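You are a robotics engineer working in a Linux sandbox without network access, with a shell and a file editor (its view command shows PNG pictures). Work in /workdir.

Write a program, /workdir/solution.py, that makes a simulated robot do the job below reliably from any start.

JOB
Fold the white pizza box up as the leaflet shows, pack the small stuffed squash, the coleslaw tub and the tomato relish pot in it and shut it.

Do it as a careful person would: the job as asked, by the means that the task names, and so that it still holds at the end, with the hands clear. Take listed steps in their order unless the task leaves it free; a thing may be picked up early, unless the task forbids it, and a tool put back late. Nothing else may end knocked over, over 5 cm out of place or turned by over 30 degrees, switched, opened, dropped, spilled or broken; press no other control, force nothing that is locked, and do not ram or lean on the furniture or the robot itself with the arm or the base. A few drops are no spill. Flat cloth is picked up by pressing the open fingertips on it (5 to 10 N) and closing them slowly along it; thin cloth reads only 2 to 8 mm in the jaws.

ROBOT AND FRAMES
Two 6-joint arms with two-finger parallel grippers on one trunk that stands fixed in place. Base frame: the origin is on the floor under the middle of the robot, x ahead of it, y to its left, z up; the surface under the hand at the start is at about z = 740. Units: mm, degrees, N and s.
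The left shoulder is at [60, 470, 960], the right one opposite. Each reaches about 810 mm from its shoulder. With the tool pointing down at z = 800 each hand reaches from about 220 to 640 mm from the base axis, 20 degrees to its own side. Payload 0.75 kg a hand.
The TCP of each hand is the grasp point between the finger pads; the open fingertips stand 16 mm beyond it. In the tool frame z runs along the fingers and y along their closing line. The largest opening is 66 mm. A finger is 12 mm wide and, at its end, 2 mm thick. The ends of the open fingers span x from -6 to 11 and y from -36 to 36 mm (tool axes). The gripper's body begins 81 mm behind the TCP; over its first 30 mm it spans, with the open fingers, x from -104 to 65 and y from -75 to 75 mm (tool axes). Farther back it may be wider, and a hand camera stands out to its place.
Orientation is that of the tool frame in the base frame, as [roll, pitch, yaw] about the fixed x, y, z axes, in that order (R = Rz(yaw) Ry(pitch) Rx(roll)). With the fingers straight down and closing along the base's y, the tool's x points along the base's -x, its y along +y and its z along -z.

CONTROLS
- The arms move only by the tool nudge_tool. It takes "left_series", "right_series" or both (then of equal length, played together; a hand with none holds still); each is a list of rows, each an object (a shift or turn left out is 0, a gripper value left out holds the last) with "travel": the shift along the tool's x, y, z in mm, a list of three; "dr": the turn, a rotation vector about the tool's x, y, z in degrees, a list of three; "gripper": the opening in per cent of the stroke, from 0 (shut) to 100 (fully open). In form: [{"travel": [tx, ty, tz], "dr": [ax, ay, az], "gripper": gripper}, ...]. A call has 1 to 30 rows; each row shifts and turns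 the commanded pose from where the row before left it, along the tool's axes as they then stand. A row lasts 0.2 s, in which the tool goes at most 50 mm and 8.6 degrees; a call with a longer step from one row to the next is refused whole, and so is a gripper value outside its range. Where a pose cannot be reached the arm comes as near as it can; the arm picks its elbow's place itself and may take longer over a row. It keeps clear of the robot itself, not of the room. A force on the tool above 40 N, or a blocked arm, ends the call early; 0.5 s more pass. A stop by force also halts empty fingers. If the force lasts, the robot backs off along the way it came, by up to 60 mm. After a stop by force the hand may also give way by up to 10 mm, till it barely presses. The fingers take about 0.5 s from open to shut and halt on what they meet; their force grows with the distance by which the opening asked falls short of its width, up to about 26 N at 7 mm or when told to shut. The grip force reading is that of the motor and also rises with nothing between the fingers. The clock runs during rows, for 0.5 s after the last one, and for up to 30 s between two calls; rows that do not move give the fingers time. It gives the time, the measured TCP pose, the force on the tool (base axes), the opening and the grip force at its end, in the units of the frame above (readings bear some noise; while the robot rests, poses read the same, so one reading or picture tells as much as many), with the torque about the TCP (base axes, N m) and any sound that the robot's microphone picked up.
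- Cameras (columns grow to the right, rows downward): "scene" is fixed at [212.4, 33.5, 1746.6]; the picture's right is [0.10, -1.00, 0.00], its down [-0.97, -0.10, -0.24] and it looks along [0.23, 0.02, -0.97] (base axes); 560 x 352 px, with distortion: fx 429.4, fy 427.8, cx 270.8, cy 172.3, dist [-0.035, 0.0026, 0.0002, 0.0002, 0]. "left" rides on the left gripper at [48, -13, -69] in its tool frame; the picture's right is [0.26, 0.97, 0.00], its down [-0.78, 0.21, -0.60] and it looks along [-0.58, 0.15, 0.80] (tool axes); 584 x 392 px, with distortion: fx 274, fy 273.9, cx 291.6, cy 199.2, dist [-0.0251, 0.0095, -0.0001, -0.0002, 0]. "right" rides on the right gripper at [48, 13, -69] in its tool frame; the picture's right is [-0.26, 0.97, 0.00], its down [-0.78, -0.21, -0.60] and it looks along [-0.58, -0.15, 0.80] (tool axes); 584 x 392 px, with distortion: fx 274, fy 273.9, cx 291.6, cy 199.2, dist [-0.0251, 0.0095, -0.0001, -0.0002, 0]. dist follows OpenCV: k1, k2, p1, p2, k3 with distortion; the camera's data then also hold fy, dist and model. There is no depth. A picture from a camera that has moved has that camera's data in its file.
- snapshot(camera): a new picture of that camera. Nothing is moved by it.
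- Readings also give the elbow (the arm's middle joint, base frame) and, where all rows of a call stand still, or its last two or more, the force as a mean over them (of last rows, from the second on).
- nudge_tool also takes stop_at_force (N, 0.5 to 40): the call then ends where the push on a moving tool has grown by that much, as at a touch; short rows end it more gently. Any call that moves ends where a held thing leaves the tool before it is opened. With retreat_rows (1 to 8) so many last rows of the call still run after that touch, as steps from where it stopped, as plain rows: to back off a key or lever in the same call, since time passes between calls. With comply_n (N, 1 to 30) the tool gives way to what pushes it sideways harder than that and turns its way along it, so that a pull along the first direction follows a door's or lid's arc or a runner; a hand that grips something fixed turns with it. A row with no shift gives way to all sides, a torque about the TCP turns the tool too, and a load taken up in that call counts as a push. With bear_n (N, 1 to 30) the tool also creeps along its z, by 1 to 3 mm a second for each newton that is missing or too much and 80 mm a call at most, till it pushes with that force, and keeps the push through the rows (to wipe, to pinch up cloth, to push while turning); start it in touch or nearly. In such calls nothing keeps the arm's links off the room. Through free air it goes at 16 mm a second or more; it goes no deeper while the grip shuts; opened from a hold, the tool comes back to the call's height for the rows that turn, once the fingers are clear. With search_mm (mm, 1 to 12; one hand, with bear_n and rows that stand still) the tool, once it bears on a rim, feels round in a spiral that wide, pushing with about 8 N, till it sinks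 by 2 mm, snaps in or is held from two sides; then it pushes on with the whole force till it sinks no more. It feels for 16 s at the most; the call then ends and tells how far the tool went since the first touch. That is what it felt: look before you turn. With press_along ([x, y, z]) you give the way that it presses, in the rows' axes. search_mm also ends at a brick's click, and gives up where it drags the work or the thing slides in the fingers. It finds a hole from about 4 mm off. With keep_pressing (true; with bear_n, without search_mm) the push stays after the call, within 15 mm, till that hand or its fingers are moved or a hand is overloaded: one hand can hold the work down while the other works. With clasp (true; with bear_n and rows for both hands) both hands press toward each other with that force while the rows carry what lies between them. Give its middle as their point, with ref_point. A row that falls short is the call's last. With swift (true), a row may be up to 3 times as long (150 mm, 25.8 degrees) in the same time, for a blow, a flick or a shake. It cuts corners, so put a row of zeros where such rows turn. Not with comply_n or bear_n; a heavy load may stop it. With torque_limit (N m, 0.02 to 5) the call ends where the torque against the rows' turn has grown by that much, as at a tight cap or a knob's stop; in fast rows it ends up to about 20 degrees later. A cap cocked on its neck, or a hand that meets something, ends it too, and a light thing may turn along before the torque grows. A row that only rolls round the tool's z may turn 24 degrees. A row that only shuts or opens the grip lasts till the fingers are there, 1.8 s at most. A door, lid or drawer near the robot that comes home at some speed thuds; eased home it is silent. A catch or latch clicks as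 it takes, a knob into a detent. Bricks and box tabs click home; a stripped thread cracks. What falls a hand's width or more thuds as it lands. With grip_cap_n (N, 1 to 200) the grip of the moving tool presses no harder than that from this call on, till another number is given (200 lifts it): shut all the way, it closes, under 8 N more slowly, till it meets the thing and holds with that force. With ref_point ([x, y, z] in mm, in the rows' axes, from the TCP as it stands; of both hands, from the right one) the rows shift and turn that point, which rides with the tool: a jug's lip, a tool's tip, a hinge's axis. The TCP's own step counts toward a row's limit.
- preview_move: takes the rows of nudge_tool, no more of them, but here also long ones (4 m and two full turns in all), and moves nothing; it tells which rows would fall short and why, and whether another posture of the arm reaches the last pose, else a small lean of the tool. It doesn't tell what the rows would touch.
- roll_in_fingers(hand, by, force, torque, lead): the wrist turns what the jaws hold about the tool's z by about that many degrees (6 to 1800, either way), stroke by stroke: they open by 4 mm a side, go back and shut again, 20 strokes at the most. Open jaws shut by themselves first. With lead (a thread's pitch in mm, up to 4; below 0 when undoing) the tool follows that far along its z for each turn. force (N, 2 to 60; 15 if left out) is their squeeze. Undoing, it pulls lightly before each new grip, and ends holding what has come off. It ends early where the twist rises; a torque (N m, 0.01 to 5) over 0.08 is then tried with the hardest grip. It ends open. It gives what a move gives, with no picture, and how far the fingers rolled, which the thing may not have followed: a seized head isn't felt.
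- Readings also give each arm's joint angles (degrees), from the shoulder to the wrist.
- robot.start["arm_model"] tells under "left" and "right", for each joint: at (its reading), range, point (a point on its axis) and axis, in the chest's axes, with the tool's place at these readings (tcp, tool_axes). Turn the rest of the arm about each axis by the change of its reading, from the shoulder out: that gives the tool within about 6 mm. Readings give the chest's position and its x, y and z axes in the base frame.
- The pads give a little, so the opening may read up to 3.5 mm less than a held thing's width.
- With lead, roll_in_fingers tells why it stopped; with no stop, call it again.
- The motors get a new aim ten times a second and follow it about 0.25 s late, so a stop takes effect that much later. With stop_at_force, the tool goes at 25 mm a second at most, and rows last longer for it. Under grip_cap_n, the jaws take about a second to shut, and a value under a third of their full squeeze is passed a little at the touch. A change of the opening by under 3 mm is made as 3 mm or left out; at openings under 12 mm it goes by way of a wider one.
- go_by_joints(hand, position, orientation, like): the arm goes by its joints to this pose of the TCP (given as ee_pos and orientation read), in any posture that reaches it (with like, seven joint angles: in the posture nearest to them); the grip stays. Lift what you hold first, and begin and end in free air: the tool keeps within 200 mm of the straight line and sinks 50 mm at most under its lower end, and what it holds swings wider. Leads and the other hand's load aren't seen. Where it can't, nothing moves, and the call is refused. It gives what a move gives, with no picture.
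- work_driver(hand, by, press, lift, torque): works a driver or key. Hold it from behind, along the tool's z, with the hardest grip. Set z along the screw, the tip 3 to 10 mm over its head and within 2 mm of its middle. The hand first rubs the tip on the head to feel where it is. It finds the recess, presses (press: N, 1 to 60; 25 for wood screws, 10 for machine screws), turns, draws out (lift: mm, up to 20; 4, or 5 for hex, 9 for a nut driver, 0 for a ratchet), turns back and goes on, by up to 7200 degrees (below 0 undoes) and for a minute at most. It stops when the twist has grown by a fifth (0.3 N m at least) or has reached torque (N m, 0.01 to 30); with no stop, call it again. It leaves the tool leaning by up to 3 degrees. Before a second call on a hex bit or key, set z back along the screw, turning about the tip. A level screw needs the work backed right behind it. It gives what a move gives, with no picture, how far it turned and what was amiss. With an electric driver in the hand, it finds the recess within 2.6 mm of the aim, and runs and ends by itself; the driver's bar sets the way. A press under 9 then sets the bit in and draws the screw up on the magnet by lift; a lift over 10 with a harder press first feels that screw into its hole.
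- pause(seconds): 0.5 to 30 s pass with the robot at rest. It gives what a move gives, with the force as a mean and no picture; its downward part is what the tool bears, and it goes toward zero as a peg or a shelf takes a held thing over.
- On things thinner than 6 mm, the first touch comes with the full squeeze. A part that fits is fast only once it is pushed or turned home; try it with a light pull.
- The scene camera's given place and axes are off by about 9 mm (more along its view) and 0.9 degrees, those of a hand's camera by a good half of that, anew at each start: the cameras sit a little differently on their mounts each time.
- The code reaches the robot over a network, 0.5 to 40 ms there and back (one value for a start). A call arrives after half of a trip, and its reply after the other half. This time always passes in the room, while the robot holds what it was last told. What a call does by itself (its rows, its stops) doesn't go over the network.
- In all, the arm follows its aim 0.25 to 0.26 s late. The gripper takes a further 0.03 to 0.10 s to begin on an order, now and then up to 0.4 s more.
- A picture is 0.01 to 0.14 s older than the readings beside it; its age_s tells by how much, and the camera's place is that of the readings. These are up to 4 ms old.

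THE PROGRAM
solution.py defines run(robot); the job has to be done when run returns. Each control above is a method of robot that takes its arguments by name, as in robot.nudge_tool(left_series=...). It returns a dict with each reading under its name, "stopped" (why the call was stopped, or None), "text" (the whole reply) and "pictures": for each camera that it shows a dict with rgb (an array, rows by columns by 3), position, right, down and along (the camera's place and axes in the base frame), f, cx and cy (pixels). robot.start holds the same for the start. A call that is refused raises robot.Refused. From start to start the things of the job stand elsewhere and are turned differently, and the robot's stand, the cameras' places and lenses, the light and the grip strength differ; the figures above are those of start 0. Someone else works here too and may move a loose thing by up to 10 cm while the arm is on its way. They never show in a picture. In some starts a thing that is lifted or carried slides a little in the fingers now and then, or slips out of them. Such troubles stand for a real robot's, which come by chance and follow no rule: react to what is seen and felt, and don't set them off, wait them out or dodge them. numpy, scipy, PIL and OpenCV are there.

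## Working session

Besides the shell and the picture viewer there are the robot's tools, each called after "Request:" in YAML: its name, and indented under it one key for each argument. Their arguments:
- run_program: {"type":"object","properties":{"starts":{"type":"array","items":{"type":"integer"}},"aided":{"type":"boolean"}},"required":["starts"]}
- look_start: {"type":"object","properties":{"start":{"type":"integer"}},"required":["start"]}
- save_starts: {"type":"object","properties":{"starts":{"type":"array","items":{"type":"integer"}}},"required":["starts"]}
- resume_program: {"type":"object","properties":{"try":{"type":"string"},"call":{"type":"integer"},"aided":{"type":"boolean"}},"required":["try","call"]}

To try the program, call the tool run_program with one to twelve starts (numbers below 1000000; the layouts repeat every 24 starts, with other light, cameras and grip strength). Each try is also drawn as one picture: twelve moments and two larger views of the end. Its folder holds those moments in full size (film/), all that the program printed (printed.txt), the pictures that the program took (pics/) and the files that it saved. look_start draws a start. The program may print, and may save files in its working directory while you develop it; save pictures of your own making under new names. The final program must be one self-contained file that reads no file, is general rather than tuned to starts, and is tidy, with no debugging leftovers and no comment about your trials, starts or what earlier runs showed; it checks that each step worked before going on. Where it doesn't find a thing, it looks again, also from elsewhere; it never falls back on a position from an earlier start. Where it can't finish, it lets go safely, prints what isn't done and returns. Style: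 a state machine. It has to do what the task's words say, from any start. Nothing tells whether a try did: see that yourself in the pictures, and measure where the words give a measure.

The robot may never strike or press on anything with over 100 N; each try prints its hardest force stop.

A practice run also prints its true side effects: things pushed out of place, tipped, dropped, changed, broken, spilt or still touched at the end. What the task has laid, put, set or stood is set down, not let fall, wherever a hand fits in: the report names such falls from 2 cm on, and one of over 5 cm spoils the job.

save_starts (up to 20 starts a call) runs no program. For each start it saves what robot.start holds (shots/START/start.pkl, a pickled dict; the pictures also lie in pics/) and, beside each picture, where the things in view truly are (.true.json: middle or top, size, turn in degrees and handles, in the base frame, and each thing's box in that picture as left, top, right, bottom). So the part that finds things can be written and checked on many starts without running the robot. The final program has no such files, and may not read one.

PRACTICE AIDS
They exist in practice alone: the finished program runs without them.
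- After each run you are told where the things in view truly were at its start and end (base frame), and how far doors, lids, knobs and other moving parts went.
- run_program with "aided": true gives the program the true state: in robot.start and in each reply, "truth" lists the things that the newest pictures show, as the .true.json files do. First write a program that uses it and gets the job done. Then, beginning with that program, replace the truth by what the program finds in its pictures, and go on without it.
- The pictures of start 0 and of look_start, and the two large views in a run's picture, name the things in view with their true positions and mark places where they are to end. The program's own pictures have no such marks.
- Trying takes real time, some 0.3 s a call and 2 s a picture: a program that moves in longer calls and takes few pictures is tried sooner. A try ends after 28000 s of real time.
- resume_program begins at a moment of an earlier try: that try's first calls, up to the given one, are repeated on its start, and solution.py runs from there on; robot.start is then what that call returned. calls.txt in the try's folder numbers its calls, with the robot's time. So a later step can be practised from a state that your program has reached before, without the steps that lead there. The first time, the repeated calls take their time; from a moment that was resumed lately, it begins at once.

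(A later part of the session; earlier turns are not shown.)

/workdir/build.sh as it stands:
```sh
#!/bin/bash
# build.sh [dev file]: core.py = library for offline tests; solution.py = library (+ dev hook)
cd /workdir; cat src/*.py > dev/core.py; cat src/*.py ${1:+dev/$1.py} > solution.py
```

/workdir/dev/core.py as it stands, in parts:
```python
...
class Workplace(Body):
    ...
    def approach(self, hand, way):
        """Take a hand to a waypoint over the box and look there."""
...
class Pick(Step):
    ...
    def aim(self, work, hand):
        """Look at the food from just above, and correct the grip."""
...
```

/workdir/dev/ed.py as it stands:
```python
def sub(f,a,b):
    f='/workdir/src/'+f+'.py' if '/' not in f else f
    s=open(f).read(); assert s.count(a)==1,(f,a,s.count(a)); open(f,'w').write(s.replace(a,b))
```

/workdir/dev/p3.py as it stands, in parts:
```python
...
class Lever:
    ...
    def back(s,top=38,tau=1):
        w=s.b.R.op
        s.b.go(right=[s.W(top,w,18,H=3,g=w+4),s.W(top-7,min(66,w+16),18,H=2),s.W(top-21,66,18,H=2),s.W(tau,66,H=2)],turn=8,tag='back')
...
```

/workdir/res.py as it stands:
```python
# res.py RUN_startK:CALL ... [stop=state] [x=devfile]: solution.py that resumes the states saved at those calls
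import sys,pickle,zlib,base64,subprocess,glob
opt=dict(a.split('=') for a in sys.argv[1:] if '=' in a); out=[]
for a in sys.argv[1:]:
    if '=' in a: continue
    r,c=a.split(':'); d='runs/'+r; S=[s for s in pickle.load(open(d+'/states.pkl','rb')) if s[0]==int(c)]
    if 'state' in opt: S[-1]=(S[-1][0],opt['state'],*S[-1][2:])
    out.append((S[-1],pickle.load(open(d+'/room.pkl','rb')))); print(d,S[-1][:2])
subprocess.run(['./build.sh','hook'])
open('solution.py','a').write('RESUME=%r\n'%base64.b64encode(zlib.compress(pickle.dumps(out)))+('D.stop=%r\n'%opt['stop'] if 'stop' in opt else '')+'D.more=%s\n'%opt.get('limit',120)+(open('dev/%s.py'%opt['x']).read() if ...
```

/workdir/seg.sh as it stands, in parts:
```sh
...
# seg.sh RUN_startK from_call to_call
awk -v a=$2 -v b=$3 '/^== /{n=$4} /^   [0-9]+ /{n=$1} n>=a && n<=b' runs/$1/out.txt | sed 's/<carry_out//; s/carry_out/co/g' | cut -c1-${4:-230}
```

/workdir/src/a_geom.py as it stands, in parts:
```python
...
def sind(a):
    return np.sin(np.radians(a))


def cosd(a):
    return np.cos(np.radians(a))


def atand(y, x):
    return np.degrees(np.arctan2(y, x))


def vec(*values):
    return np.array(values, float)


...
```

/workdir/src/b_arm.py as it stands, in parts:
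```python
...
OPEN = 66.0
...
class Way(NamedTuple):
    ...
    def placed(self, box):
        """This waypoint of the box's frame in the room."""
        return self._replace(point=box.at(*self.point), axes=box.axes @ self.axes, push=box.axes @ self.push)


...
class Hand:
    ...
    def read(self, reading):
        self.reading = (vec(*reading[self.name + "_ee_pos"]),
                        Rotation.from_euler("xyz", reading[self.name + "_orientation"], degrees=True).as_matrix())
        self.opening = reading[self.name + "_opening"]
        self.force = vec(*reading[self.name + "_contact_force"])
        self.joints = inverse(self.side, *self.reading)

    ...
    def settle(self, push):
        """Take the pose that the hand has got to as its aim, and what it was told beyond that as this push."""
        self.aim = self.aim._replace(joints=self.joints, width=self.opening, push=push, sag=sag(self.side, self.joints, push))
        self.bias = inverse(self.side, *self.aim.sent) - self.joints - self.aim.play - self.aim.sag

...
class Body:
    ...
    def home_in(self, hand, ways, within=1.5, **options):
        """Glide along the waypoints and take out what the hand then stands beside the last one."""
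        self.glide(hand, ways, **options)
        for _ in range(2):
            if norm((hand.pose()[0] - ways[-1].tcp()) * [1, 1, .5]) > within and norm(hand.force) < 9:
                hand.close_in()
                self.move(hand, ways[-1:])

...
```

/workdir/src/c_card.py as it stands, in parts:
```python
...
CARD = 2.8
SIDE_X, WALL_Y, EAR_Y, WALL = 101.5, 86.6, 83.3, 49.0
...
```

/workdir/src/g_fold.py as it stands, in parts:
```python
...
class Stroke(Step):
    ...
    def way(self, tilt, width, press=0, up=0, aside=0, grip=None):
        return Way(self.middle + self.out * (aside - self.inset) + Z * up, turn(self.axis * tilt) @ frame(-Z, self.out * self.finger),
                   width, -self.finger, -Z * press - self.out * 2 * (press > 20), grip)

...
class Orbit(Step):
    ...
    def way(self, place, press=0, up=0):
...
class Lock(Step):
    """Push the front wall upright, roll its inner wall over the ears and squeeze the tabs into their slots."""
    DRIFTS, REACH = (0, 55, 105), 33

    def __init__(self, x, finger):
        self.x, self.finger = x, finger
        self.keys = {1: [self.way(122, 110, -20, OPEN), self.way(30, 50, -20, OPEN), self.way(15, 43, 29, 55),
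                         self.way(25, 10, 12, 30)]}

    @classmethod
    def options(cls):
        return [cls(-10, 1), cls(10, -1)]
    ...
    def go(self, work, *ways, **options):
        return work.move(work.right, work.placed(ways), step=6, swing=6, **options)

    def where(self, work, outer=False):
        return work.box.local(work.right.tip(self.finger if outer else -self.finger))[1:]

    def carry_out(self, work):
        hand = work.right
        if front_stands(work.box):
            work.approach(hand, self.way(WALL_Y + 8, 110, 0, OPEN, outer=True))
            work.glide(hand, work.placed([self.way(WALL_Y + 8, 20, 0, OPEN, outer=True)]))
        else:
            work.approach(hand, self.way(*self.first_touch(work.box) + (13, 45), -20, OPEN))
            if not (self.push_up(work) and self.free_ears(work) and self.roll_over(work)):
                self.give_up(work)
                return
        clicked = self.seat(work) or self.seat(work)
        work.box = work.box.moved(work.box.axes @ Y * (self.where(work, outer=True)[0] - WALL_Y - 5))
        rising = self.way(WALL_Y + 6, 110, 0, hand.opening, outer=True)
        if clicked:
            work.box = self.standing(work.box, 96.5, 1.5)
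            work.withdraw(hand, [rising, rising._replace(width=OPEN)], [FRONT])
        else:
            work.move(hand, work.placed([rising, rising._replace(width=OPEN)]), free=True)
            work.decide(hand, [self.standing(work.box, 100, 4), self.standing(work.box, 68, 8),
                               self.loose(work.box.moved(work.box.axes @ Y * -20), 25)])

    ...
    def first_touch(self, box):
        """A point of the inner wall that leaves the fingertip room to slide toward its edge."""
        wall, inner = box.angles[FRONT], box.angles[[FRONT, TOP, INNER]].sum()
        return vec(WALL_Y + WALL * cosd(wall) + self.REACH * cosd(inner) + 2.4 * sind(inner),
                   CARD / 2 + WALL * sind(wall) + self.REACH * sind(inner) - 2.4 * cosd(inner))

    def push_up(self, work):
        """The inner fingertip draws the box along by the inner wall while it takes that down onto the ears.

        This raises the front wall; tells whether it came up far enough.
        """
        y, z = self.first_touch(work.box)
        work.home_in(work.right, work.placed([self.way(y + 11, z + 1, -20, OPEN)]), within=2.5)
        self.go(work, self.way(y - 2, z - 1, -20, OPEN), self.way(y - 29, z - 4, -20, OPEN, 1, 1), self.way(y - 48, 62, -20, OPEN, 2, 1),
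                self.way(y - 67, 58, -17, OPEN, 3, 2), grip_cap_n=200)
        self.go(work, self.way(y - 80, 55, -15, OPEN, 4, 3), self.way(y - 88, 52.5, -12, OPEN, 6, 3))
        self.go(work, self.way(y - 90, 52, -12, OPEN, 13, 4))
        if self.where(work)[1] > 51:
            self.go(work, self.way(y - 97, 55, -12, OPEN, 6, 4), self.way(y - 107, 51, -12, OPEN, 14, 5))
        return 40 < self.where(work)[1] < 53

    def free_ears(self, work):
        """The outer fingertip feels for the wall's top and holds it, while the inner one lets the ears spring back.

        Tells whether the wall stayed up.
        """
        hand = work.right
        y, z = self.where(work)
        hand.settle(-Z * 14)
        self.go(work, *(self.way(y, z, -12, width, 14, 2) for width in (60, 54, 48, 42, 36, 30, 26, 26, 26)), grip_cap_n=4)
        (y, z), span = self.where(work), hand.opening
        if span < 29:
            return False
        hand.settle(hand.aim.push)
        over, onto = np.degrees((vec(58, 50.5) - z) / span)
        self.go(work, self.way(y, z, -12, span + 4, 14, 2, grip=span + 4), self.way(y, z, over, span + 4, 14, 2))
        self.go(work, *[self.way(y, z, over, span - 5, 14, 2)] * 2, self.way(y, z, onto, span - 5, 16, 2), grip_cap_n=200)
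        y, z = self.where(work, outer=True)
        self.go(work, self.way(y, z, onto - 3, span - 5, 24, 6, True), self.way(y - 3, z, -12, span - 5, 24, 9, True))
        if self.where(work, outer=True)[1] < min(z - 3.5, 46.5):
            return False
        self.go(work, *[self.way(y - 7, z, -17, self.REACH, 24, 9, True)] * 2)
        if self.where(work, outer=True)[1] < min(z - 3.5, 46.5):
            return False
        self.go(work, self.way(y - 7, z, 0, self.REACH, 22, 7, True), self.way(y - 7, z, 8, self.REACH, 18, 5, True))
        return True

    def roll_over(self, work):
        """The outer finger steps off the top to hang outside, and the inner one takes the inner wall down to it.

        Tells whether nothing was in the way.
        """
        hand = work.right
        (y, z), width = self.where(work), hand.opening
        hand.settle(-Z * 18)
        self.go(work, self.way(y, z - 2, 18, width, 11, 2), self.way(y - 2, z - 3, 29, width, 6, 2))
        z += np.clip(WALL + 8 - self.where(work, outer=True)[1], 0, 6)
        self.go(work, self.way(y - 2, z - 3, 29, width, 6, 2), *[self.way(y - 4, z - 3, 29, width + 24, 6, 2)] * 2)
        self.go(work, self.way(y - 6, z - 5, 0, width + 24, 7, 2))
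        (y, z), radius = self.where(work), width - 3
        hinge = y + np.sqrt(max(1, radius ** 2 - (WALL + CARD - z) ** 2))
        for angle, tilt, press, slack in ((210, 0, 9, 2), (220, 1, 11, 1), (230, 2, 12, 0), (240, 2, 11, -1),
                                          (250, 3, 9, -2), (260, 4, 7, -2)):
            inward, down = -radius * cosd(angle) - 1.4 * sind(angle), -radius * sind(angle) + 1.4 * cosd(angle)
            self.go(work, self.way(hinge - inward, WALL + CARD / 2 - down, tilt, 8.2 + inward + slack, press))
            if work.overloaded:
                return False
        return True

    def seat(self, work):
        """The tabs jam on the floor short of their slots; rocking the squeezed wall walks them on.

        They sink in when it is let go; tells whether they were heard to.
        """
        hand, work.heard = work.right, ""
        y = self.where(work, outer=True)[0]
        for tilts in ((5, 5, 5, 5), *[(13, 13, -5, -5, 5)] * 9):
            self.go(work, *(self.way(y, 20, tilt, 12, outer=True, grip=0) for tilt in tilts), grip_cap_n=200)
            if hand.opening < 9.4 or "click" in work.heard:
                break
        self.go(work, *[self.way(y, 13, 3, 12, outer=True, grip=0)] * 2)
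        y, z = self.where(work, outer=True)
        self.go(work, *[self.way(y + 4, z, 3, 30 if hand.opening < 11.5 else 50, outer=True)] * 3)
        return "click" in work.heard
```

```bash
cd /workdir/dev; cat > _f.py <<'EOF'
from ed import sub
s=open('../src/g_fold.py').read()
a=s.index('    def roll_over(self, work):'); b=s.index('    def seat(self, work):')
s=s[:a]+'''    def step_off(self, work):
        """The inner fingertip takes the load over, near its crease, while the outer finger feels its way to the wall's face.

        Tells whether the wall stayed up.
        """
        hand = work.right
        (y, z), width = self.where(work), hand.opening
        hand.settle(-Z * 18)
        self.go(work, self.way(y, z - 1, 20, width, 14, 1), self.way(y - 1, z - 2, 34, width, 11, 1))
        z += np.clip(WALL + 7 - self.where(work, outer=True)[1], 0, 6)
        self.go(work, self.way(y - 1, z - 2, 34, width, 11, 1), *[self.way(y - 2, z - 2, 34, width + 26, 11, 1)] * 2,
                self.way(y - 3, z - 2, -10, width + 26, 11, 1))
        y, z = self.where(work)
        hand.settle(-Z * 11)
        self.go(work, *(self.way(y, z, -10, width, 12, 1) for width in (46, 40, 34, 28, 22, 18, 18, 18)), grip_cap_n=4)
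        return hand.opening > 20 and self.where(work)[1] > 26

    def roll_over(self, work):
        """The inner fingertip takes the inner wall down to the front wall; tells whether nothing was in the way."""
        hand = work.right
        (y, z), across = self.where(work), hand.opening - self.ROLL
        hand.settle(-Z * 11)
        arc = np.linspace((atand(WALL + CARD - z, across), np.hypot(across, WALL + CARD - z)), (80, 30), 7)[1:]
        for (slope, radius), tilt, press, slack in zip(arc, (-5, 0, 1, 2, 3, 4), (15, 15, 14, 12, 10, 8), (2, 2, 1, 0, -1, -2)):
            inward, down = radius * cosd(slope) + 1.4 * sind(slope), radius * sind(slope) - 1.4 * cosd(slope)
            self.go(work, self.way(y + across - inward, WALL + CARD / 2 - down, tilt, self.ROLL + inward + slack, press), grip_cap_n=200)
            if work.overloaded:
                return False
        return True

'''+s[b:]
open('../src/g_fold.py','w').write(s)
sub('g_fold','self.free_ears(work) and self.roll_over(work)','self.free_ears(work) and self.step_off(work) and self.roll_over(work)')
sub('g_fold','    DRIFTS, REACH = (0, 55, 105), 33\n','    DRIFTS, REACH, STRIDE, ROLL = (0, 55, 105), 33, 25, 8.2\n')
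sub('g_fold','-17, self.REACH, 24, 9, True)','-17, self.STRIDE, 24, 9, True)')
sub('g_fold','self.way(y - 7, z, 0, self.REACH, 22, 7, True), self.way(y - 7, z, 8, self.REACH, 18, 5, True)','self.way(y - 7, z, 0, self.STRIDE, 22, 7, True), self.way(y - 7, z, 8, self.STRIDE, 18, 5, True)')
sub('g_fold','self.way(15, 43, 29, 55),','self.way(20, 45, 34, 50),')
EOF
python3 _f.py; cat >> fake.py <<'EOF'
_so=Lock.step_off
Lock.step_off=lambda s,w:(_so(s,w),True)[1]
EOF
cd ..; python3 res.py 093_start0:315 093_start6:334 093_start16:328 093_start37:321 stop=square_ears limit=20
```

```text
runs/093_start0 (315, 'lock_front')
runs/093_start6 (334, 'lock_front')
runs/093_start16 (328, 'lock_front')
runs/093_start37 (321, 'lock_front')
```

Request:
resume_program:
  try: "runs/093_start0"
  call: 315
  aided: true

```text
start 0: the program ran to its end; ended at 544 s after 38 calls; force stops 0; side effects: none; picture: runs/096_start0/film.png
truly, at the start (base frame, mm): white pizza box middle [437.0, -16.0, 741.0], turned 175.0 degrees; small stuffed squash middle [590.0, 323.0, 768.0], turned -76.0 degrees; white pizza box inside top [437.0, -17.0, 743.0], turned 175.0 degrees; coleslaw tub middle [473.0, 294.0, 769.0], turned -76.0 degrees; tomato relish pot middle [399.0, 275.0, 765.0], turned -76.0 degrees; white pizza box right side middle [311.0, -5.0, 741.0], turned to 0.0 degrees (shut 90.0, open 0.0); white pizza box right back ear middle [302.0, -116.0, 741.0], turned to 0.0 degrees (shut 90.0, open 0.0); white pizza box back wall middle [428.0, -127.0, 741.0], turned to -0.0 degrees (shut 90.0, open 0.0); white pizza box right front ear middle [321.0, 107.0, 741.0], turned to -0.0 degrees (shut 90.0, open 0.0); white pizza box front wall middle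 [446.0, 95.0, 741.0], turned to -0.0 degrees (shut 90.0, open 0.0); white pizza box wall top middle [449.0, 123.0, 741.0], turned to -0.0 degrees (shut 90.0, open 0.0); white pizza box right lid wing middle [303.0, -226.0, 741.0], turned to 0.0 degrees (shut 90.0, open 0.0); white pizza box lid middle [419.0, -232.0, 741.0], turned to 0.0 degrees (shut 90.0, open 0.0); white pizza box left side middle [563.0, -26.0, 741.0], turned to 0.0 degrees (shut 90.0, open 0.0); white pizza box inner wall middle [451.0, 150.0, 741.0], turned to -0.0 degrees (shut 90.0, open 0.0); white pizza box left back ear middle [553.0, -137.0, 741.0], turned to 0.0 degrees (shut 90.0, open 0.0)
truly, at the end (base frame, mm): white pizza box middle [340.0, -254.0, 741.0], turned -177.0 degrees; small stuffed squash middle [590.0, 323.0, 768.0], turned -76.0 degrees; white pizza box inside top [340.0, -256.0, 743.0], turned -177.0 degrees; coleslaw tub middle [473.0, 294.0, 769.0], turned -76.0 degrees; tomato relish pot middle [399.0, 275.0, 765.0], turned -76.0 degrees; white pizza box wall top middle [336.0, -171.0, 791.0], turned to 80.9 degrees (shut 90.0, open 0.0); white pizza box inner wall middle [336.0, -174.0, 768.0], turned to 98.1 degrees (shut 90.0, open 0.0); white pizza box front wall middle [335.0, -167.0, 766.0], turned to 89.5 degrees (shut 90.0, open 0.0); white pizza box right side middle [238.0, -260.0, 766.0], turned to 88.9 degrees (shut 90.0, open 0.0); white pizza box left side middle [442.0, -249.0, 766.0], turned to 89.1 degrees (shut 90.0, open 0.0); white pizza box right back ear middle [269.0, -352.0, 766.0], turned to 66.0 degrees (shut 90.0, open 0.0); white pizza box left back ear middle [421.0, -343.0, 766.0], turned to 69.6 degrees (shut 90.0, open 0.0);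 white pizza box back wall middle [346.0, -365.0, 741.0], turned to -0.0 degrees (shut 90.0, open 0.0); white pizza box lid middle [352.0, -471.0, 741.0], turned to -0.0 degrees (shut 90.0, open 0.0); white pizza box right lid wing middle [236.0, -480.0, 742.0], turned to 0.2 degrees (shut 90.0, open 0.0); white pizza box left lid wing middle [468.0, -468.0, 742.0], turned to 0.2 degrees (shut 90.0, open 0.0)
truly, parts that move: white pizza box right side turns from 90 (shut) to 0 (open) degrees: 0 at the start, 0 to 91.7 on the way, 88.9 at the end; white pizza box right back ear turns from 90 (shut) to 0 (open) degrees: 0 at the start, 0 to 66.3 on the way, 66 at the end; white pizza box back wall turns from 90 (shut) to 0 (open) degrees: -0 at the start, -1.5 to 0.2 on the way, -0 at the end; white pizza box right front ear turns from 90 (shut) to 0 (open) degrees: -0 at the start, -0 to 116.8 on the way, 89.6 at the end; white pizza box front wall turns from 90 (shut) to 0 (open) degrees: -0 at the start, -0 to 90.5 on the way, 89.5 at the end; white pizza box wall top turns from 90 (shut) to 0 (open) degrees: -0 at the start, -0 to 98.1 on the way, 80.9 at the end; white pizza box right lid wing turns from 90 (shut) to 0 (open) degrees: 0 at the start, 0 to 0.2 on the way, 0.2 at the end; white pizza box lid turns from 90 (shut) to 0 (open) degrees: 0 at the start, -0.5 to 0 on the way, -0 at the end
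```

```bash
cd /workdir; grep -v "home_in\|travel" runs/096_start0/out.txt | sed 's/<carry_out//' | awk '/STEP Lock/{c=1} c' | cut -c1-180
```

```text
 STEP Lock {'x': -10, 'finger': 1} margin 32 at [337.6 -181.1] 1 cpu 1.7
  LOOK 3 right 59 0.88 blur 2.0 moved [1.6 -1.8] 1.7 err [-2.7 4.3] 0.2 rise 1.2 [-0.1 0.1] ns 80(79)~1.9 nfe 72(78)~5.0 ffe 79(84)~2.0 0.4s
   327 push_up:1730 r e [1.3 0.7 -4.8] tip [-10.7 64.8 53.5] F [3.3 6.8 1.9] op 65.5/0 ns=86 nfe=117 fw=81 wt=92 iw=2 box 343,-202 3
   328 push_up:1732 r e [2.2 1.1 -4.0] tip [-11.5 52.3 48.7] F [2.5 6.9 5.6] op 65.3/0 ns=92 fs=90 nfe=114 fw=86 wt=94 iw=4 box 345,-210 3
   329 push_up:1733 r e [2.1 2.6 -3.7] tip [-10.6 52.9 48.2] F [1.4 3.6 7.4] op 65.1/0 box 344,-211 3
   330 free_ears:1746 r e [1.1 -7.3 -2.4] tip [-11.5 51.1 47.8] F [2.8 6.2 7.3] op 42.7/5 nfe=113 iw=6 box 343,-225 2
   331 free_ears:1752 r e [1.6 -6.6 -3.8] tip [-10.8 50.9 43.9] F [2.3 -2.3 13.4] op 46.8/0 nfe=100 iw=13 box 344,-231 3
   332 free_ears:1753 r e [1.6 -2.9 0.5] tip [-10.2 50.9 48.2] F [-4.9 -4.5 22.4] op 37.1/0 nfe=96 wt=96 iw=4 bw=-2 box 343,-227 3 z743 t1
   333 free_ears:1755 r e [1.6 -4.0 -0.0] tip [-11.4 85.3 50.9] F [-2.8 5.5 22.9] op 38.6/3 nfe=90 iw=0 bw=0 box 344,-231 2
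   334 free_ears:1758 r e [2.0 -6.6 0.0] tip [-11.0 85.2 51.0] F [-3.9 2.0 23.6] op 25.1/0 box 344,-238 2
   335 free_ears:1761 r e [2.9 -6.3 -0.4] tip [-10.3 85.6 50.7] F [-1.3 -1.8 19.7] op 25.3/0 iw=5 box 344,-238 2 z743 t1
   336 step_off:1772 r e [0.7 4.9 -2.7] tip [-9.3 60.4 42.4] F [0.2 -2.9 6.9] op 25.1/0 wt=98 iw=15 box 341,-233 2
   337 step_off:1774 r e [-0.6 -6.3 -9.7] tip [-7.9 43.0 36.0] F [-3.6 -3.0 3.0] op 51.4/0 box 338,-230 3
   338 step_off:1778 r e [1.5 -3.8 -2.0] tip [-6.7 49.7 36.5] F [1.4 2.2 -1.2] op 43.4/3 iw=17 box 341,-253 3
   339 roll_over:1789 r e [-0.1 -4.8 -4.4] tip [-7.2 58.3 27.3] F [3.2 2.0 0.6] op 42.0/1 fw=88 iw=37 box 341,-263 4
   340 roll_over:1789 r e [-0.1 -4.7 -3.9] tip [-8.4 57.0 23.6] F [2.7 1.5 0.4] op 37.3/0 iw=39 box 341,-257 3
   341 roll_over:1789 r e [0.3 -1.3 -1.1] tip [-8.1 59.9 23.2] F [1.6 0.7 1.3] op 32.4/3 iw=43 box 341,-252 3
  STOP stopped in row 2 (right hand): the held thing left the tool; the commanded pose is now the measured one
   342 roll_over:1789 r e [0.0 0.0 0.0] tip [-8.0 67.4 23.1] F [1.4 1.7 0.2] op 24.4/5 iw=54 box 342,-251 3
   343 roll_over:1789 r e [-0.6 -1.3 -2.0] tip [-8.7 70.7 19.2] F [2.8 1.1 13.0] op 21.3/8 iw=62 box 341,-253 3
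   344 roll_over:1789 r e [-0.5 -3.2 -1.8] tip [-8.6 70.9 19.1] F [0.6 -0.6 13.5] op 20.9/25 box 341,-253 3
   345 seat:1802 r e [2.4 -1.6 0.5] tip [-7.5 91.7 20.8] F [0.7 0.7 2.6] op 21.1/25 wt=97 box 343,-250 3
   346 seat:1802 r e [2.2 -0.2 4.3] tip [-7.7 91.9 24.5] F [2.8 2.0 6.9] op 18.6/24 ns=90 wt=90 iw=71 box 343,-250 3
   347 seat:1802 r e [2.2 0.5 3.4] tip [-6.6 91.8 23.5] F [2.2 2.5 5.3] op 17.2/26 wt=84 iw=81 box 342,-250 3
   348 seat:1802 r e [1.2 1.0 1.2] tip [-6.6 90.7 21.0] F [3.2 2.7 2.6] op 9.9/26 fw=90 wt=69 iw=109 box 341,-252 3
   heard: click, click
   349 seat:1802 r e [-0.4 0.3 -0.5] tip [-7.3 91.3 19.3] F [2.9 3.9 0.6] op 8.8/25 wt=80 iw=100 box 340,-254 3
   350 seat:1805 r e [-0.3 0.2 5.9] tip [-7.2 91.2 18.8] F [-7.8 -7.7 18.7] op 8.6/24 box 340,-254 3
   351 seat:1807 r e [-1.1 -1.9 -2.9] tip [-8.1 93.1 15.8] F [3.5 3.4 -2.6] op 29.8/0 iw=98 box 340,-254 3
   352 withdraw:1336 r e [0.8 -0.2 -0.2] tip [-5.9 93.7 109.7] F [3.7 3.5 -1.9] op 65.8/0 box 340,-254 3
  LOOK 4 right 62 0.86 blur 1.7 moved [-3.8 1.6] 0.4 err [-1.8 3.0] -0.4 rise -0.2 [0.1 0.1] ffe 89(84)~2.0 0.1s
== square_ears call 353 t 544 cpu 3 angles ns=90 fs=89 nfe=89 ffe=89 nbe=67 fbe=69 fw=90 wt=83 iw=96
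END call 353 t 544 cpu 3 ns=89 fs=89 nfe=90 ffe=84 nbe=66 fbe=70 fw=90 wt=81 iw=98
```

```bash
cd /workdir/dev; cat > _f.py <<'EOF'
from ed import sub
s=open('../src/g_fold.py').read()
a=s.index('    def step_off(self, work):'); b=s.index('    def seat(self, work):')
s=s[:a]+'''    def step_off(self, work):
        """The inner fingertip takes the load over, near its crease, while the outer finger feels its way to the wall's face.

        Tells whether the wall stayed up.
        """
        hand = work.right
        (y, z), width = self.where(work), hand.opening
        hand.settle(-Z * 18)
        self.go(work, self.way(y, z - 1, 20, width, 14, 1), self.way(y - 1, z - 1, 34, width, 10, 1))
        z += np.clip(z - 2 - self.where(work)[1], 0, 6) - 1
        self.go(work, self.way(y - 1, z, 34, width, 10, 1), *[self.way(y - 1, z, 34, width + 26, 10, 1)] * 2)
        self.go(work, self.way(y + 1, z, -12, width + 26, 10, 1))
        y, z = self.where(work)
        hand.settle(-Z * 11)
        self.go(work, *(self.way(y, z, -12, width, 12, 1) for width in (42, 36, 30, 24, 19, 14, 14, 14)), grip_cap_n=4)
        return hand.opening > 16 and self.where(work)[1] > 26

    def roll_over(self, work):
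        """The inner fingertip takes the inner wall down to the front wall; tells whether nothing was in the way."""
        hand = work.right
        (y, z), across = self.where(work), hand.opening - self.ROLL
        hand.settle(-Z * 11)
        slopes = np.linspace(atand(WALL + CARD - z, across), 80, 7)[1:]
        radii = np.interp(range(1, 7), (0, 3), (np.hypot(across, WALL + CARD - z), 31))
        for slope, radius, tilt, press, slack in zip(slopes, radii, (-5, 0, 1, 2, 3, 4), (15, 15, 13, 11, 9, 7), (2, 2, 1, 0, -1, -2)):
            inward, down = radius * cosd(slope) + 1.4 * sind(slope), radius * sind(slope) - 1.4 * cosd(slope)
            self.go(work, self.way(y + across - inward, WALL + CARD / 2 - down, tilt, self.ROLL + inward + slack, press), grip_cap_n=200)
            if work.overloaded:
                return False
        return True

'''+s[b:]
open('../src/g_fold.py','w').write(s)
sub('g_fold','33, 25, 8.2','33, 21, 8.2')
EOF
python3 _f.py; cd ..; python3 res.py 093_start0:315 093_start6:334 093_start16:328 093_start37:321 stop=square_ears limit=20
```

```text
runs/093_start0 (315, 'lock_front')
runs/093_start6 (334, 'lock_front')
runs/093_start16 (328, 'lock_front')
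runs/093_start37 (321, 'lock_front')
```

Request:
resume_program:
  try: "runs/093_start0"
  call: 315
  aided: true

```text
start 0: the program ran to its end; ended at 512 s after 29 calls; force stops 0; side effects: none; picture: runs/097_start0/film.png
truly, at the start (base frame, mm): white pizza box middle [437.0, -16.0, 741.0], turned 175.0 degrees; small stuffed squash middle [590.0, 323.0, 768.0], turned -76.0 degrees; white pizza box inside top [437.0, -17.0, 743.0], turned 175.0 degrees; coleslaw tub middle [473.0, 294.0, 769.0], turned -76.0 degrees; tomato relish pot middle [399.0, 275.0, 765.0], turned -76.0 degrees; white pizza box right side middle [311.0, -5.0, 741.0], turned to 0.0 degrees (shut 90.0, open 0.0); white pizza box right back ear middle [302.0, -116.0, 741.0], turned to 0.0 degrees (shut 90.0, open 0.0); white pizza box back wall middle [428.0, -127.0, 741.0], turned to -0.0 degrees (shut 90.0, open 0.0); white pizza box right front ear middle [321.0, 107.0, 741.0], turned to -0.0 degrees (shut 90.0, open 0.0); white pizza box front wall middle [446.0, 95.0, 741.0], turned to -0.0 degrees (shut 90.0, open 0.0); white pizza box wall top middle [449.0, 123.0, 741.0], turned to -0.0 degrees (shut 90.0, open 0.0); white pizza box right lid wing middle [303.0, -226.0, 741.0], turned to 0.0 degrees (shut 90.0, open 0.0); white pizza box lid middle [419.0, -232.0, 741.0], turned to 0.0 degrees (shut 90.0, open 0.0); white pizza box left side middle [563.0, -26.0, 741.0], turned to 0.0 degrees (shut 90.0, open 0.0); white pizza box inner wall middle [451.0, 150.0, 741.0], turned to -0.0 degrees (shut 90.0, open 0.0); white pizza box left back ear middle [553.0, -137.0, 741.0], turned to 0.0 degrees (shut 90.0, open 0.0)
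truly, at the end (base frame, mm): white pizza box middle [342.0, -268.0, 741.0], turned -178.0 degrees; small stuffed squash middle [590.0, 323.0, 768.0], turned -76.0 degrees; white pizza box inside top [342.0, -269.0, 743.0], turned -178.0 degrees; coleslaw tub middle [473.0, 294.0, 769.0], turned -76.0 degrees; tomato relish pot middle [399.0, 275.0, 765.0], turned -76.0 degrees; white pizza box inner wall middle [339.0, -153.0, 805.0], turned to -1.5 degrees (shut 90.0, open 0.0); white pizza box wall top middle [338.0, -146.0, 779.0], turned to 61.8 degrees (shut 90.0, open 0.0); white pizza box front wall middle [339.0, -163.0, 758.0], turned to 43.4 degrees (shut 90.0, open 0.0); white pizza box right front ear middle [265.0, -182.0, 768.0], turned to 81.8 degrees (shut 90.0, open 0.0); white pizza box left front ear middle [413.0, -179.0, 768.0], turned to 83.2 degrees (shut 90.0, open 0.0); white pizza box right side middle [238.0, -270.0, 766.0], turned to 85.3 degrees (shut 90.0, open 0.0); white pizza box left side middle [445.0, -265.0, 766.0], turned to 86.6 degrees (shut 90.0, open 0.0); white pizza box left back ear middle [421.0, -358.0, 767.0], turned to 69.8 degrees (shut 90.0, open 0.0); white pizza box back wall middle [345.0, -379.0, 742.0], turned to 0.0 degrees (shut 90.0, open 0.0); cherry cheese board middle [517.0, 305.0, 745.0], turned -76.0 degrees; white pizza box lid middle [347.0, -485.0, 742.0], turned to -0.0 degrees (shut 90.0, open 0.0)
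truly, parts that move: white pizza box right side turns from 90 (shut) to 0 (open) degrees: 0 at the start, 0 to 91.4 on the way, 85.3 at the end; white pizza box right back ear turns from 90 (shut) to 0 (open) degrees: 0 at the start, 0 to 66.3 on the way, 66.2 at the end; white pizza box back wall turns from 90 (shut) to 0 (open) degrees: -0 at the start, -0 to 0.2 on the way, 0 at the end; white pizza box right front ear turns from 90 (shut) to 0 (open) degrees: -0 at the start, -0 to 116.3 on the way, 81.8 at the end; white pizza box front wall turns from 90 (shut) to 0 (open) degrees: -0 at the start, -0 to 84.4 on the way, 43.4 at the end; white pizza box wall top turns from 90 (shut) to 0 (open) degrees: -0 at the start, -0 to 95 on the way, 61.8 at the end; white pizza box right lid wing turns from 90 (shut) to 0 (open) degrees: 0 at the start, 0 to 0.2 on the way, 0.2 at the end; white pizza box lid turns from 90 (shut) to 0 (open) degrees: 0 at the start, 0 to 0.3 on the way, -0 at the end
```

```bash
cd /workdir; grep -v "home_in\|travel" runs/097_start0/out.txt | sed 's/<carry_out//' | awk '/STEP Lock/{c=1} c' | cut -c1-180
```

```text
 STEP Lock {'x': -10, 'finger': 1} margin 38 at [335.7 -182.9] 2 cpu 2.8
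  LOOK 6 right 63 0.91 blur 1.9 moved [-0.8 -0.5] 0.3 err [-2.0 3.7] -0.0 rise 1.2 [-0.1 0.0] nfe 73(78)~3.4 0.1s
   339 push_up:1730 r e [1.0 -0.9 -5.2] tip [-12.5 62.8 53.0] F [3.0 5.8 0.2] op 65.9/0 ns=87 nfe=116 fw=83 wt=92 iw=2 box 339,-202 2
   340 push_up:1732 r e [1.7 -1.2 -6.5] tip [-11.5 48.5 46.5] F [3.4 6.4 4.3] op 65.8/0 ns=91 fs=90 nfe=97 wt=95 iw=8 box 339,-209 2
   341 push_up:1733 r e [0.8 -5.3 -9.7] tip [-12.5 42.3 42.9] F [0.9 3.2 5.5] op 65.9/0 fw=84 iw=13 box 339,-209 2
   342 free_ears:1746 r e [0.8 -12.1 -9.4] tip [-12.6 91.9 34.2] F [2.8 2.0 -0.2] op 28.3/0 ns=86 fs=87 nfe=83 fw=49 wt=66 iw=-1 box 341,-272 2 z743 t0
   343 withdraw:1336<give_up r e [1.2 -5.4 1.6] tip [-13.2 125.6 116.7] F [-0.2 1.0 -2.3] op 66.0/0 fw=43 wt=62 box 342,-268 2
  LOOK 7 right 52 0.90 blur 2.7 moved [1.5 -31.8] -0.9 err [-2.6 4.2] -0.9 rise -0.0 [0.0 0.0] ns 86(85)~6.0 fs 86(87)~1.0 nfe 80(82)~6.0 ffe 80(84)~6.0 fw 45(43)~1.4 wt 60(62)~3.4
== raise_front call 344 t 512 cpu 4 angles ns=86 fs=86 nfe=80 ffe=80 nbe=66 fbe=69 fw=45 wt=60
END call 344 t 512 cpu 4 ns=85 fs=87 nfe=82 ffe=84 nbe=66 fbe=70 fw=43 wt=62
```

```bash
cd /workdir/dev; cat > _f.py <<'EOF'
from ed import sub
s=open('../src/g_fold.py').read()
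a=s.index('    def push_up(self, work):'); b=s.index('    def seat(self, work):')
s=s[:a]+'''    def push_up(self, work):
        """The inner fingertip draws the box along by the inner wall while it takes that down onto the ears.

        This raises the front wall, and the outer finger closes up behind it. Tells whether it came up far enough.
        """
        (y, z), wide, close = self.first_touch(work.box), self.WIDE, self.CLOSE
        work.home_in(work.right, work.placed([self.way(y + 11, z + 1, -20, wide)]), within=2.5)
        self.go(work, self.way(y - 2, z - 1, -20, wide), self.way(y - 29, z - 4, -20, wide, 1, 1), self.way(y - 48, 62, -20, wide, 2, 1),
                self.way(y - 67, 58, -17, wide, 3, 2), grip_cap_n=200)
        self.go(work, self.way(y - 76, 55, -15, close + 5, 4, 3), self.way(y - 84, 52.5, -12, close, 6, 3))
        self.go(work, self.way(y - 87, 52, -12, close, 12, 4))
        if self.where(work)[1] > 51:
            self.go(work, self.way(y - 94, 55, -12, close, 6, 4), self.way(y - 104, 51, -12, close, 14, 5))
        return 34 < self.where(work)[1] < 53

    def roll_over(self, work):
        """The inner fingertip takes the inner wall down to the front wall; tells whether nothing was in the way."""
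        hand = work.right
        y, z = self.where(work)
        hinge = y + hand.opening - self.ROLL
        hand.settle(-Z * np.clip(hand.force[2], 4, 18) - Y * 2)
        for slope, radius, tilt, press, slack in ((20, 29, -10, 12, 0), (30, 30, -5, 12, 0), (41, 31, 0, 12, 0),
                                                  (54, 31, 2, 11, 0), (67, 31, 3, 9, -1), (80, 31, 4, 7, -2)):
            inward, down = radius * cosd(slope) + 1.4 * sind(slope), radius * sind(slope) - 1.4 * cosd(slope)
            z = min(z, WALL + CARD / 2 - down)
            self.go(work, self.way(hinge - inward, z, tilt, self.ROLL + inward + slack, press, 2 * (slope < 35)), grip_cap_n=200)
            if work.overloaded or self.where(work)[1] > max(z + 3.5, 43):
                return False
        return True

    def free_ears(self, work):
        """Ears that the inner wall has dragged inward block it. The outer fingertip feels for the wall's top and holds it,
        while the inner one lets them spring back. Tells whether the wall stayed up.
        """
        hand = work.right
        y, z = self.where(work)
        self.go(work, *(self.way(y, z, -12, width, 14, 2) for width in (hand.opening, 30, 26, 22, 22, 22)), grip_cap_n=4)
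        (y, z), span = self.where(work), hand.opening
        if span < 24:
            return False
        hand.settle(hand.aim.push)
        over, onto = np.degrees((vec(58, 50.5) - z) / span)
        self.go(work, self.way(y, z, -12, span + 4, 14, 2, grip=span + 4), self.way(y, z, over, span + 4, 14, 2))
        self.go(work, *[self.way(y, z, over, span - 5, 14, 2)] * 2, self.way(y, z, onto, span - 5, 16, 2), grip_cap_n=200)
        y, z = self.where(work, outer=True)
        for ways in ([self.way(y, z, onto - 3, span - 5, 23, 6, True), self.way(y - 3, z, -12, span - 5, 23, 9, True)],
                     [self.way(y - 7, z, -17, self.STRIDE, 23, 9, True)] * 2):
            self.go(work, *ways)
            if self.where(work, outer=True)[1] < min(z - 3.5, 46.5):
                return False
        self.go(work, self.way(y - 7, z, 0, self.STRIDE, 21, 7, True), self.way(y - 7, z, 8, self.STRIDE, 17, 5, True))
        self.step_off(work)
        return True

    def step_off(self, work):
        """The inner fingertip takes the load over, near its crease, and the outer finger goes back behind the wall."""
        y, z = self.where(work)
        work.right.settle(-Z * 17)
        self.go(work, self.way(y, z - 1, 20, self.STRIDE, 13, 1), self.way(y - 1, z - 1, 34, self.STRIDE, 9, 1))
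        z += np.clip(z - 2 - self.where(work)[1], 0, 6) - 1
        self.go(work, self.way(y - 1, z, 34, self.STRIDE, 9, 1), *[self.way(y - 1, z, 34, self.WIDE, 9, 1)] * 2)
        self.go(work, self.way(y + 1, z, -12, self.WIDE, 9, 1))
        self.go(work, self.way(y, z, -12, self.CLOSE, 9, 1))

'''+s[b:]
open('../src/g_fold.py','w').write(s)
sub('g_fold','    DRIFTS, REACH, STRIDE, ROLL = (0, 55, 105), 33, 21, 8.2\n','    DRIFTS, REACH, ROLL = (0, 55, 105), 33, 8.2\n    WIDE, CLOSE, STRIDE = 48, 36, 21  # openings\n')
sub('g_fold','''            work.approach(hand, self.way(*self.first_touch(work.box) + (13, 45), -20, OPEN))
            if not (self.push_up(work) and self.free_ears(work) and self.step_off(work) and self.roll_over(work)):
''','''            work.approach(hand, self.way(*self.first_touch(work.box) + (13, 45), -20, OPEN))
            if not (self.push_up(work) and (self.roll_over(work) or self.free_ears(work) and self.roll_over(work))):
''')
EOF
python3 _f.py; sed -i '$d' fake.py; sed -i '$d' fake.py; cd ..; python3 res.py 093_start0:315 093_start6:334 093_start16:328 093_start37:321 stop=square_ears limit=20
```

```text
runs/093_start0 (315, 'lock_front')
runs/093_start6 (334, 'lock_front')
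runs/093_start16 (328, 'lock_front')
runs/093_start37 (321, 'lock_front')
```

Request:
resume_program:
  try: "runs/093_start0"
  call: 315
  aided: true

```text
start 0: the program ran to its end; ended at 541 s after 42 calls; force stops 0; side effects: none; picture: runs/098_start0/film.png
truly, at the start (base frame, mm): white pizza box middle [437.0, -16.0, 741.0], turned 175.0 degrees; small stuffed squash middle [590.0, 323.0, 768.0], turned -76.0 degrees; white pizza box inside top [437.0, -17.0, 743.0], turned 175.0 degrees; coleslaw tub middle [473.0, 294.0, 769.0], turned -76.0 degrees; tomato relish pot middle [399.0, 275.0, 765.0], turned -76.0 degrees; white pizza box right side middle [311.0, -5.0, 741.0], turned to 0.0 degrees (shut 90.0, open 0.0); white pizza box right back ear middle [302.0, -116.0, 741.0], turned to 0.0 degrees (shut 90.0, open 0.0); white pizza box back wall middle [428.0, -127.0, 741.0], turned to -0.0 degrees (shut 90.0, open 0.0); white pizza box right front ear middle [321.0, 107.0, 741.0], turned to -0.0 degrees (shut 90.0, open 0.0); white pizza box front wall middle [446.0, 95.0, 741.0], turned to -0.0 degrees (shut 90.0, open 0.0); white pizza box wall top middle [449.0, 123.0, 741.0], turned to -0.0 degrees (shut 90.0, open 0.0); white pizza box right lid wing middle [303.0, -226.0, 741.0], turned to 0.0 degrees (shut 90.0, open 0.0); white pizza box lid middle [419.0, -232.0, 741.0], turned to 0.0 degrees (shut 90.0, open 0.0); white pizza box left side middle [563.0, -26.0, 741.0], turned to 0.0 degrees (shut 90.0, open 0.0); white pizza box inner wall middle [451.0, 150.0, 741.0], turned to -0.0 degrees (shut 90.0, open 0.0); white pizza box left back ear middle [553.0, -137.0, 741.0], turned to 0.0 degrees (shut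 90.0, open 0.0)
truly, at the end (base frame, mm): white pizza box middle [336.0, -218.0, 741.0], turned -177.0 degrees; small stuffed squash middle [590.0, 323.0, 768.0], turned -76.0 degrees; white pizza box inside top [336.0, -220.0, 743.0], turned -177.0 degrees; coleslaw tub middle [473.0, 294.0, 769.0], turned -76.0 degrees; tomato relish pot middle [399.0, 275.0, 765.0], turned -76.0 degrees; white pizza box wall top middle [332.0, -134.0, 791.0], turned to 80.3 degrees (shut 90.0, open 0.0); white pizza box inner wall middle [332.0, -138.0, 768.0], turned to 98.7 degrees (shut 90.0, open 0.0); white pizza box front wall middle [332.0, -131.0, 766.0], turned to 89.5 degrees (shut 90.0, open 0.0); white pizza box right side middle [234.0, -222.0, 766.0], turned to 89.0 degrees (shut 90.0, open 0.0); white pizza box left side middle [437.0, -213.0, 766.0], turned to 90.0 degrees (shut 90.0, open 0.0); white pizza box right back ear middle [263.0, -316.0, 766.0], turned to 66.1 degrees (shut 90.0, open 0.0); white pizza box left back ear middle [416.0, -307.0, 766.0], turned to 69.7 degrees (shut 90.0, open 0.0); white pizza box back wall middle [341.0, -329.0, 741.0], turned to -0.0 degrees (shut 90.0, open 0.0); white pizza box lid middle [345.0, -435.0, 741.0], turned to 0.0 degrees (shut 90.0, open 0.0); white pizza box right lid wing middle [230.0, -443.0, 742.0], turned to 0.2 degrees (shut 90.0, open 0.0); white pizza box left lid wing middle [462.0, -433.0, 742.0], turned to 0.2 degrees (shut 90.0, open 0.0)
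truly, parts that move: white pizza box right side turns from 90 (shut) to 0 (open) degrees: 0 at the start, 0 to 91.8 on the way, 89 at the end; white pizza box right back ear turns from 90 (shut) to 0 (open) degrees: 0 at the start, 0 to 66.3 on the way, 66.1 at the end; white pizza box back wall turns from 90 (shut) to 0 (open) degrees: -0 at the start, -0.7 to 0.8 on the way, -0 at the end; white pizza box right front ear turns from 90 (shut) to 0 (open) degrees: -0 at the start, -0 to 110.7 on the way, 89.6 at the end; white pizza box front wall turns from 90 (shut) to 0 (open) degrees: -0 at the start, -0 to 90.5 on the way, 89.5 at the end; white pizza box wall top turns from 90 (shut) to 0 (open) degrees: -0 at the start, -0 to 98.4 on the way, 80.3 at the end; white pizza box right lid wing turns from 90 (shut) to 0 (open) degrees: 0 at the start, 0 to 0.2 on the way, 0.2 at the end; white pizza box lid turns from 90 (shut) to 0 (open) degrees: 0 at the start, 0 to 0 on the way, 0 at the end
```

```bash
cd /workdir; grep -v "home_in\|travel" runs/098_start0/out.txt | sed 's/<carry_out//' | awk '/STEP Lock/{c=1} c' | cut -c1-180
```

```text
 STEP Lock {'x': -10, 'finger': 1} margin 32 at [338.9 -179.4] 2 cpu 2.3
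  LOOK 4 right 62 0.90 blur 1.9 moved [-1.6 -1.3] 0.5 err [-2.6 3.4] 0.0 rise 1.0 [-0.1 0.0] nfe 74(78)~3.5 ffe 80(84)~2.0 0.1s
   329 push_up:1731 r e [6.1 5.0 -0.1] tip [-8.2 69.6 58.0] F [4.2 5.9 1.1] op 47.9/0 ns=81 nfe=106 fw=73 wt=91 iw=2 box 342,-201 2
   330 push_up:1733 r e [6.9 3.5 -3.1] tip [-8.8 59.4 49.7] F [0.7 3.0 0.8] op 37.3/2 ns=91 fs=90 nfe=110 fw=83 wt=97 iw=4 box 344,-210 2
   331 push_up:1734 r e [6.6 4.5 -4.2] tip [-9.0 58.5 48.1] F [3.5 7.7 10.1] op 37.2/2 iw=5 box 344,-211 2
   332 roll_over:1749 r e [6.4 -1.3 6.6] tip [-8.1 58.9 48.3] F [2.8 5.2 14.1] op 37.1/2 box 343,-212 2
   333 free_ears:1760 r e [0.5 -3.8 -0.9] tip [-8.6 63.3 48.6] F [2.9 6.0 5.0] op 33.4/4 box 338,-226 2
   334 free_ears:1766 r e [0.7 -3.1 -2.7] tip [-8.3 62.2 45.9] F [2.7 -1.0 9.7] op 37.4/0 nfe=89 wt=93 iw=15 box 338,-228 2
   335 free_ears:1767 r e [0.0 -0.2 0.2] tip [-8.2 61.7 48.7] F [-4.2 -3.4 19.5] op 27.8/0 wt=96 iw=5 box 338,-224 3
   336 free_ears:1771 r e [0.1 -3.0 0.4] tip [-7.5 85.8 51.0] F [-3.1 4.8 21.2] op 29.0/2 fw=87 iw=1 box 338,-226 3
   337 free_ears:1771 r e [0.6 -4.3 0.3] tip [-8.4 85.8 50.9] F [-3.3 2.7 21.6] op 20.7/0 box 338,-232 2
   338 free_ears:1774 r e [1.0 -4.4 0.1] tip [-8.1 85.8 50.7] F [-0.4 -0.9 16.1] op 20.9/0 iw=4 box 338,-232 2
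   339 step_off:1782<free_ears r e [1.5 6.8 0.4] tip [-6.3 65.2 47.3] F [-0.0 -0.6 2.6] op 20.7/0 iw=9 box 338,-225 3
   340 step_off:1784<free_ears r e [-1.2 4.2 -3.7] tip [-7.4 59.6 42.5] F [-1.2 -2.8 2.3] op 48.1/0 wt=98 iw=14 box 336,-222 3
   341 step_off:1785<free_ears r e [0.4 -5.6 -6.1] tip [-6.6 50.4 41.2] F [-3.9 -3.3 2.2] op 48.3/0 iw=10 box 336,-222 3
   342 step_off:1786<free_ears r e [1.9 -6.7 -7.3] tip [-5.5 55.5 40.2] F [2.9 4.4 -1.3] op 37.6/4 iw=14 box 337,-230 3
   343 roll_over:1749 r e [1.2 -1.1 -2.7] tip [-5.8 56.7 37.7] F [4.5 4.4 5.8] op 36.6/1 iw=18 box 337,-231 3
   344 roll_over:1749 r e [0.4 -2.1 -1.3] tip [-5.3 56.3 35.4] F [3.5 3.7 4.1] op 36.3/1 iw=22 box 336,-231 3
   345 roll_over:1749 r e [-0.0 0.3 -2.1] tip [-5.8 59.5 28.9] F [3.9 0.9 1.5] op 33.4/2 iw=35 box 336,-229 3
   346 roll_over:1749 r e [-0.2 1.2 -0.4] tip [-5.9 66.5 25.7] F [1.0 1.1 4.3] op 26.1/2 fw=88 iw=48 box 336,-229 3
   347 roll_over:1749 r e [0.1 3.2 2.6] tip [-5.5 73.7 24.9] F [0.8 -0.4 6.6] op 19.0/22 iw=61 box 336,-228 3
   348 roll_over:1749 r e [1.0 1.7 4.9] tip [-5.7 73.0 24.7] F [-2.1 -3.8 14.4] op 19.0/21 box 337,-226 3
   349 seat:1796 r e [2.4 5.7 8.6] tip [-5.4 91.6 29.1] F [-2.1 -3.6 3.1] op 19.3/22 box 338,-216 3 z743 t1
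   350 seat:1796 r e [2.3 9.6 7.7] tip [-5.5 92.8 28.1] F [2.9 3.6 5.7] op 18.1/26 wt=92 iw=70 box 338,-214 3
   351 seat:1796 r e [2.2 9.9 7.9] tip [-5.7 92.5 28.3] F [1.9 4.2 4.4] op 16.7/26 ns=90 wt=85 iw=80 box 338,-214 3
   352 seat:1796 r e [1.8 9.9 7.3] tip [-6.0 91.6 27.5] F [3.0 3.6 5.4] op 13.0/26 fw=90 wt=71 iw=100 box 338,-215 3
   353 seat:1796 r e [0.0 7.1 5.0] tip [-4.7 90.9 25.0] F [2.4 2.4 3.0] op 9.2/26 wt=79 box 335,-219 3
   heard: click, click
   354 seat:1799 r e [1.3 8.5 11.4] tip [-4.5 91.3 24.4] F [-7.5 -7.2 19.5] op 8.9/26 box 336,-218 3
   355 seat:1801 r e [-0.6 5.6 2.2] tip [-6.4 101.3 26.9] F [-0.9 -1.1 -2.8] op 30.5/0 iw=99 box 336,-218 3
   356 withdraw:1336 r e [-4.2 0.4 0.5] tip [-9.8 102.8 111.0] F [3.7 3.7 -1.7] op 65.5/0 box 336,-218 3
  LOOK 5 right 54 0.83 blur 1.8 moved [-3.9 -6.3] 0.1 err [-1.1 3.3] -0.8 rise 0.0 [0.1 -0.0] ffe 89(84)~2.0 0.1s
== square_ears call 357 t 541 cpu 3 angles ns=89 fs=90 nfe=89 ffe=89 nbe=66 fbe=69 fw=90 wt=83 iw=96
END call 357 t 541 cpu 3 ns=89 fs=90 nfe=90 ffe=84 nbe=66 fbe=70 fw=90 wt=80 iw=99
```

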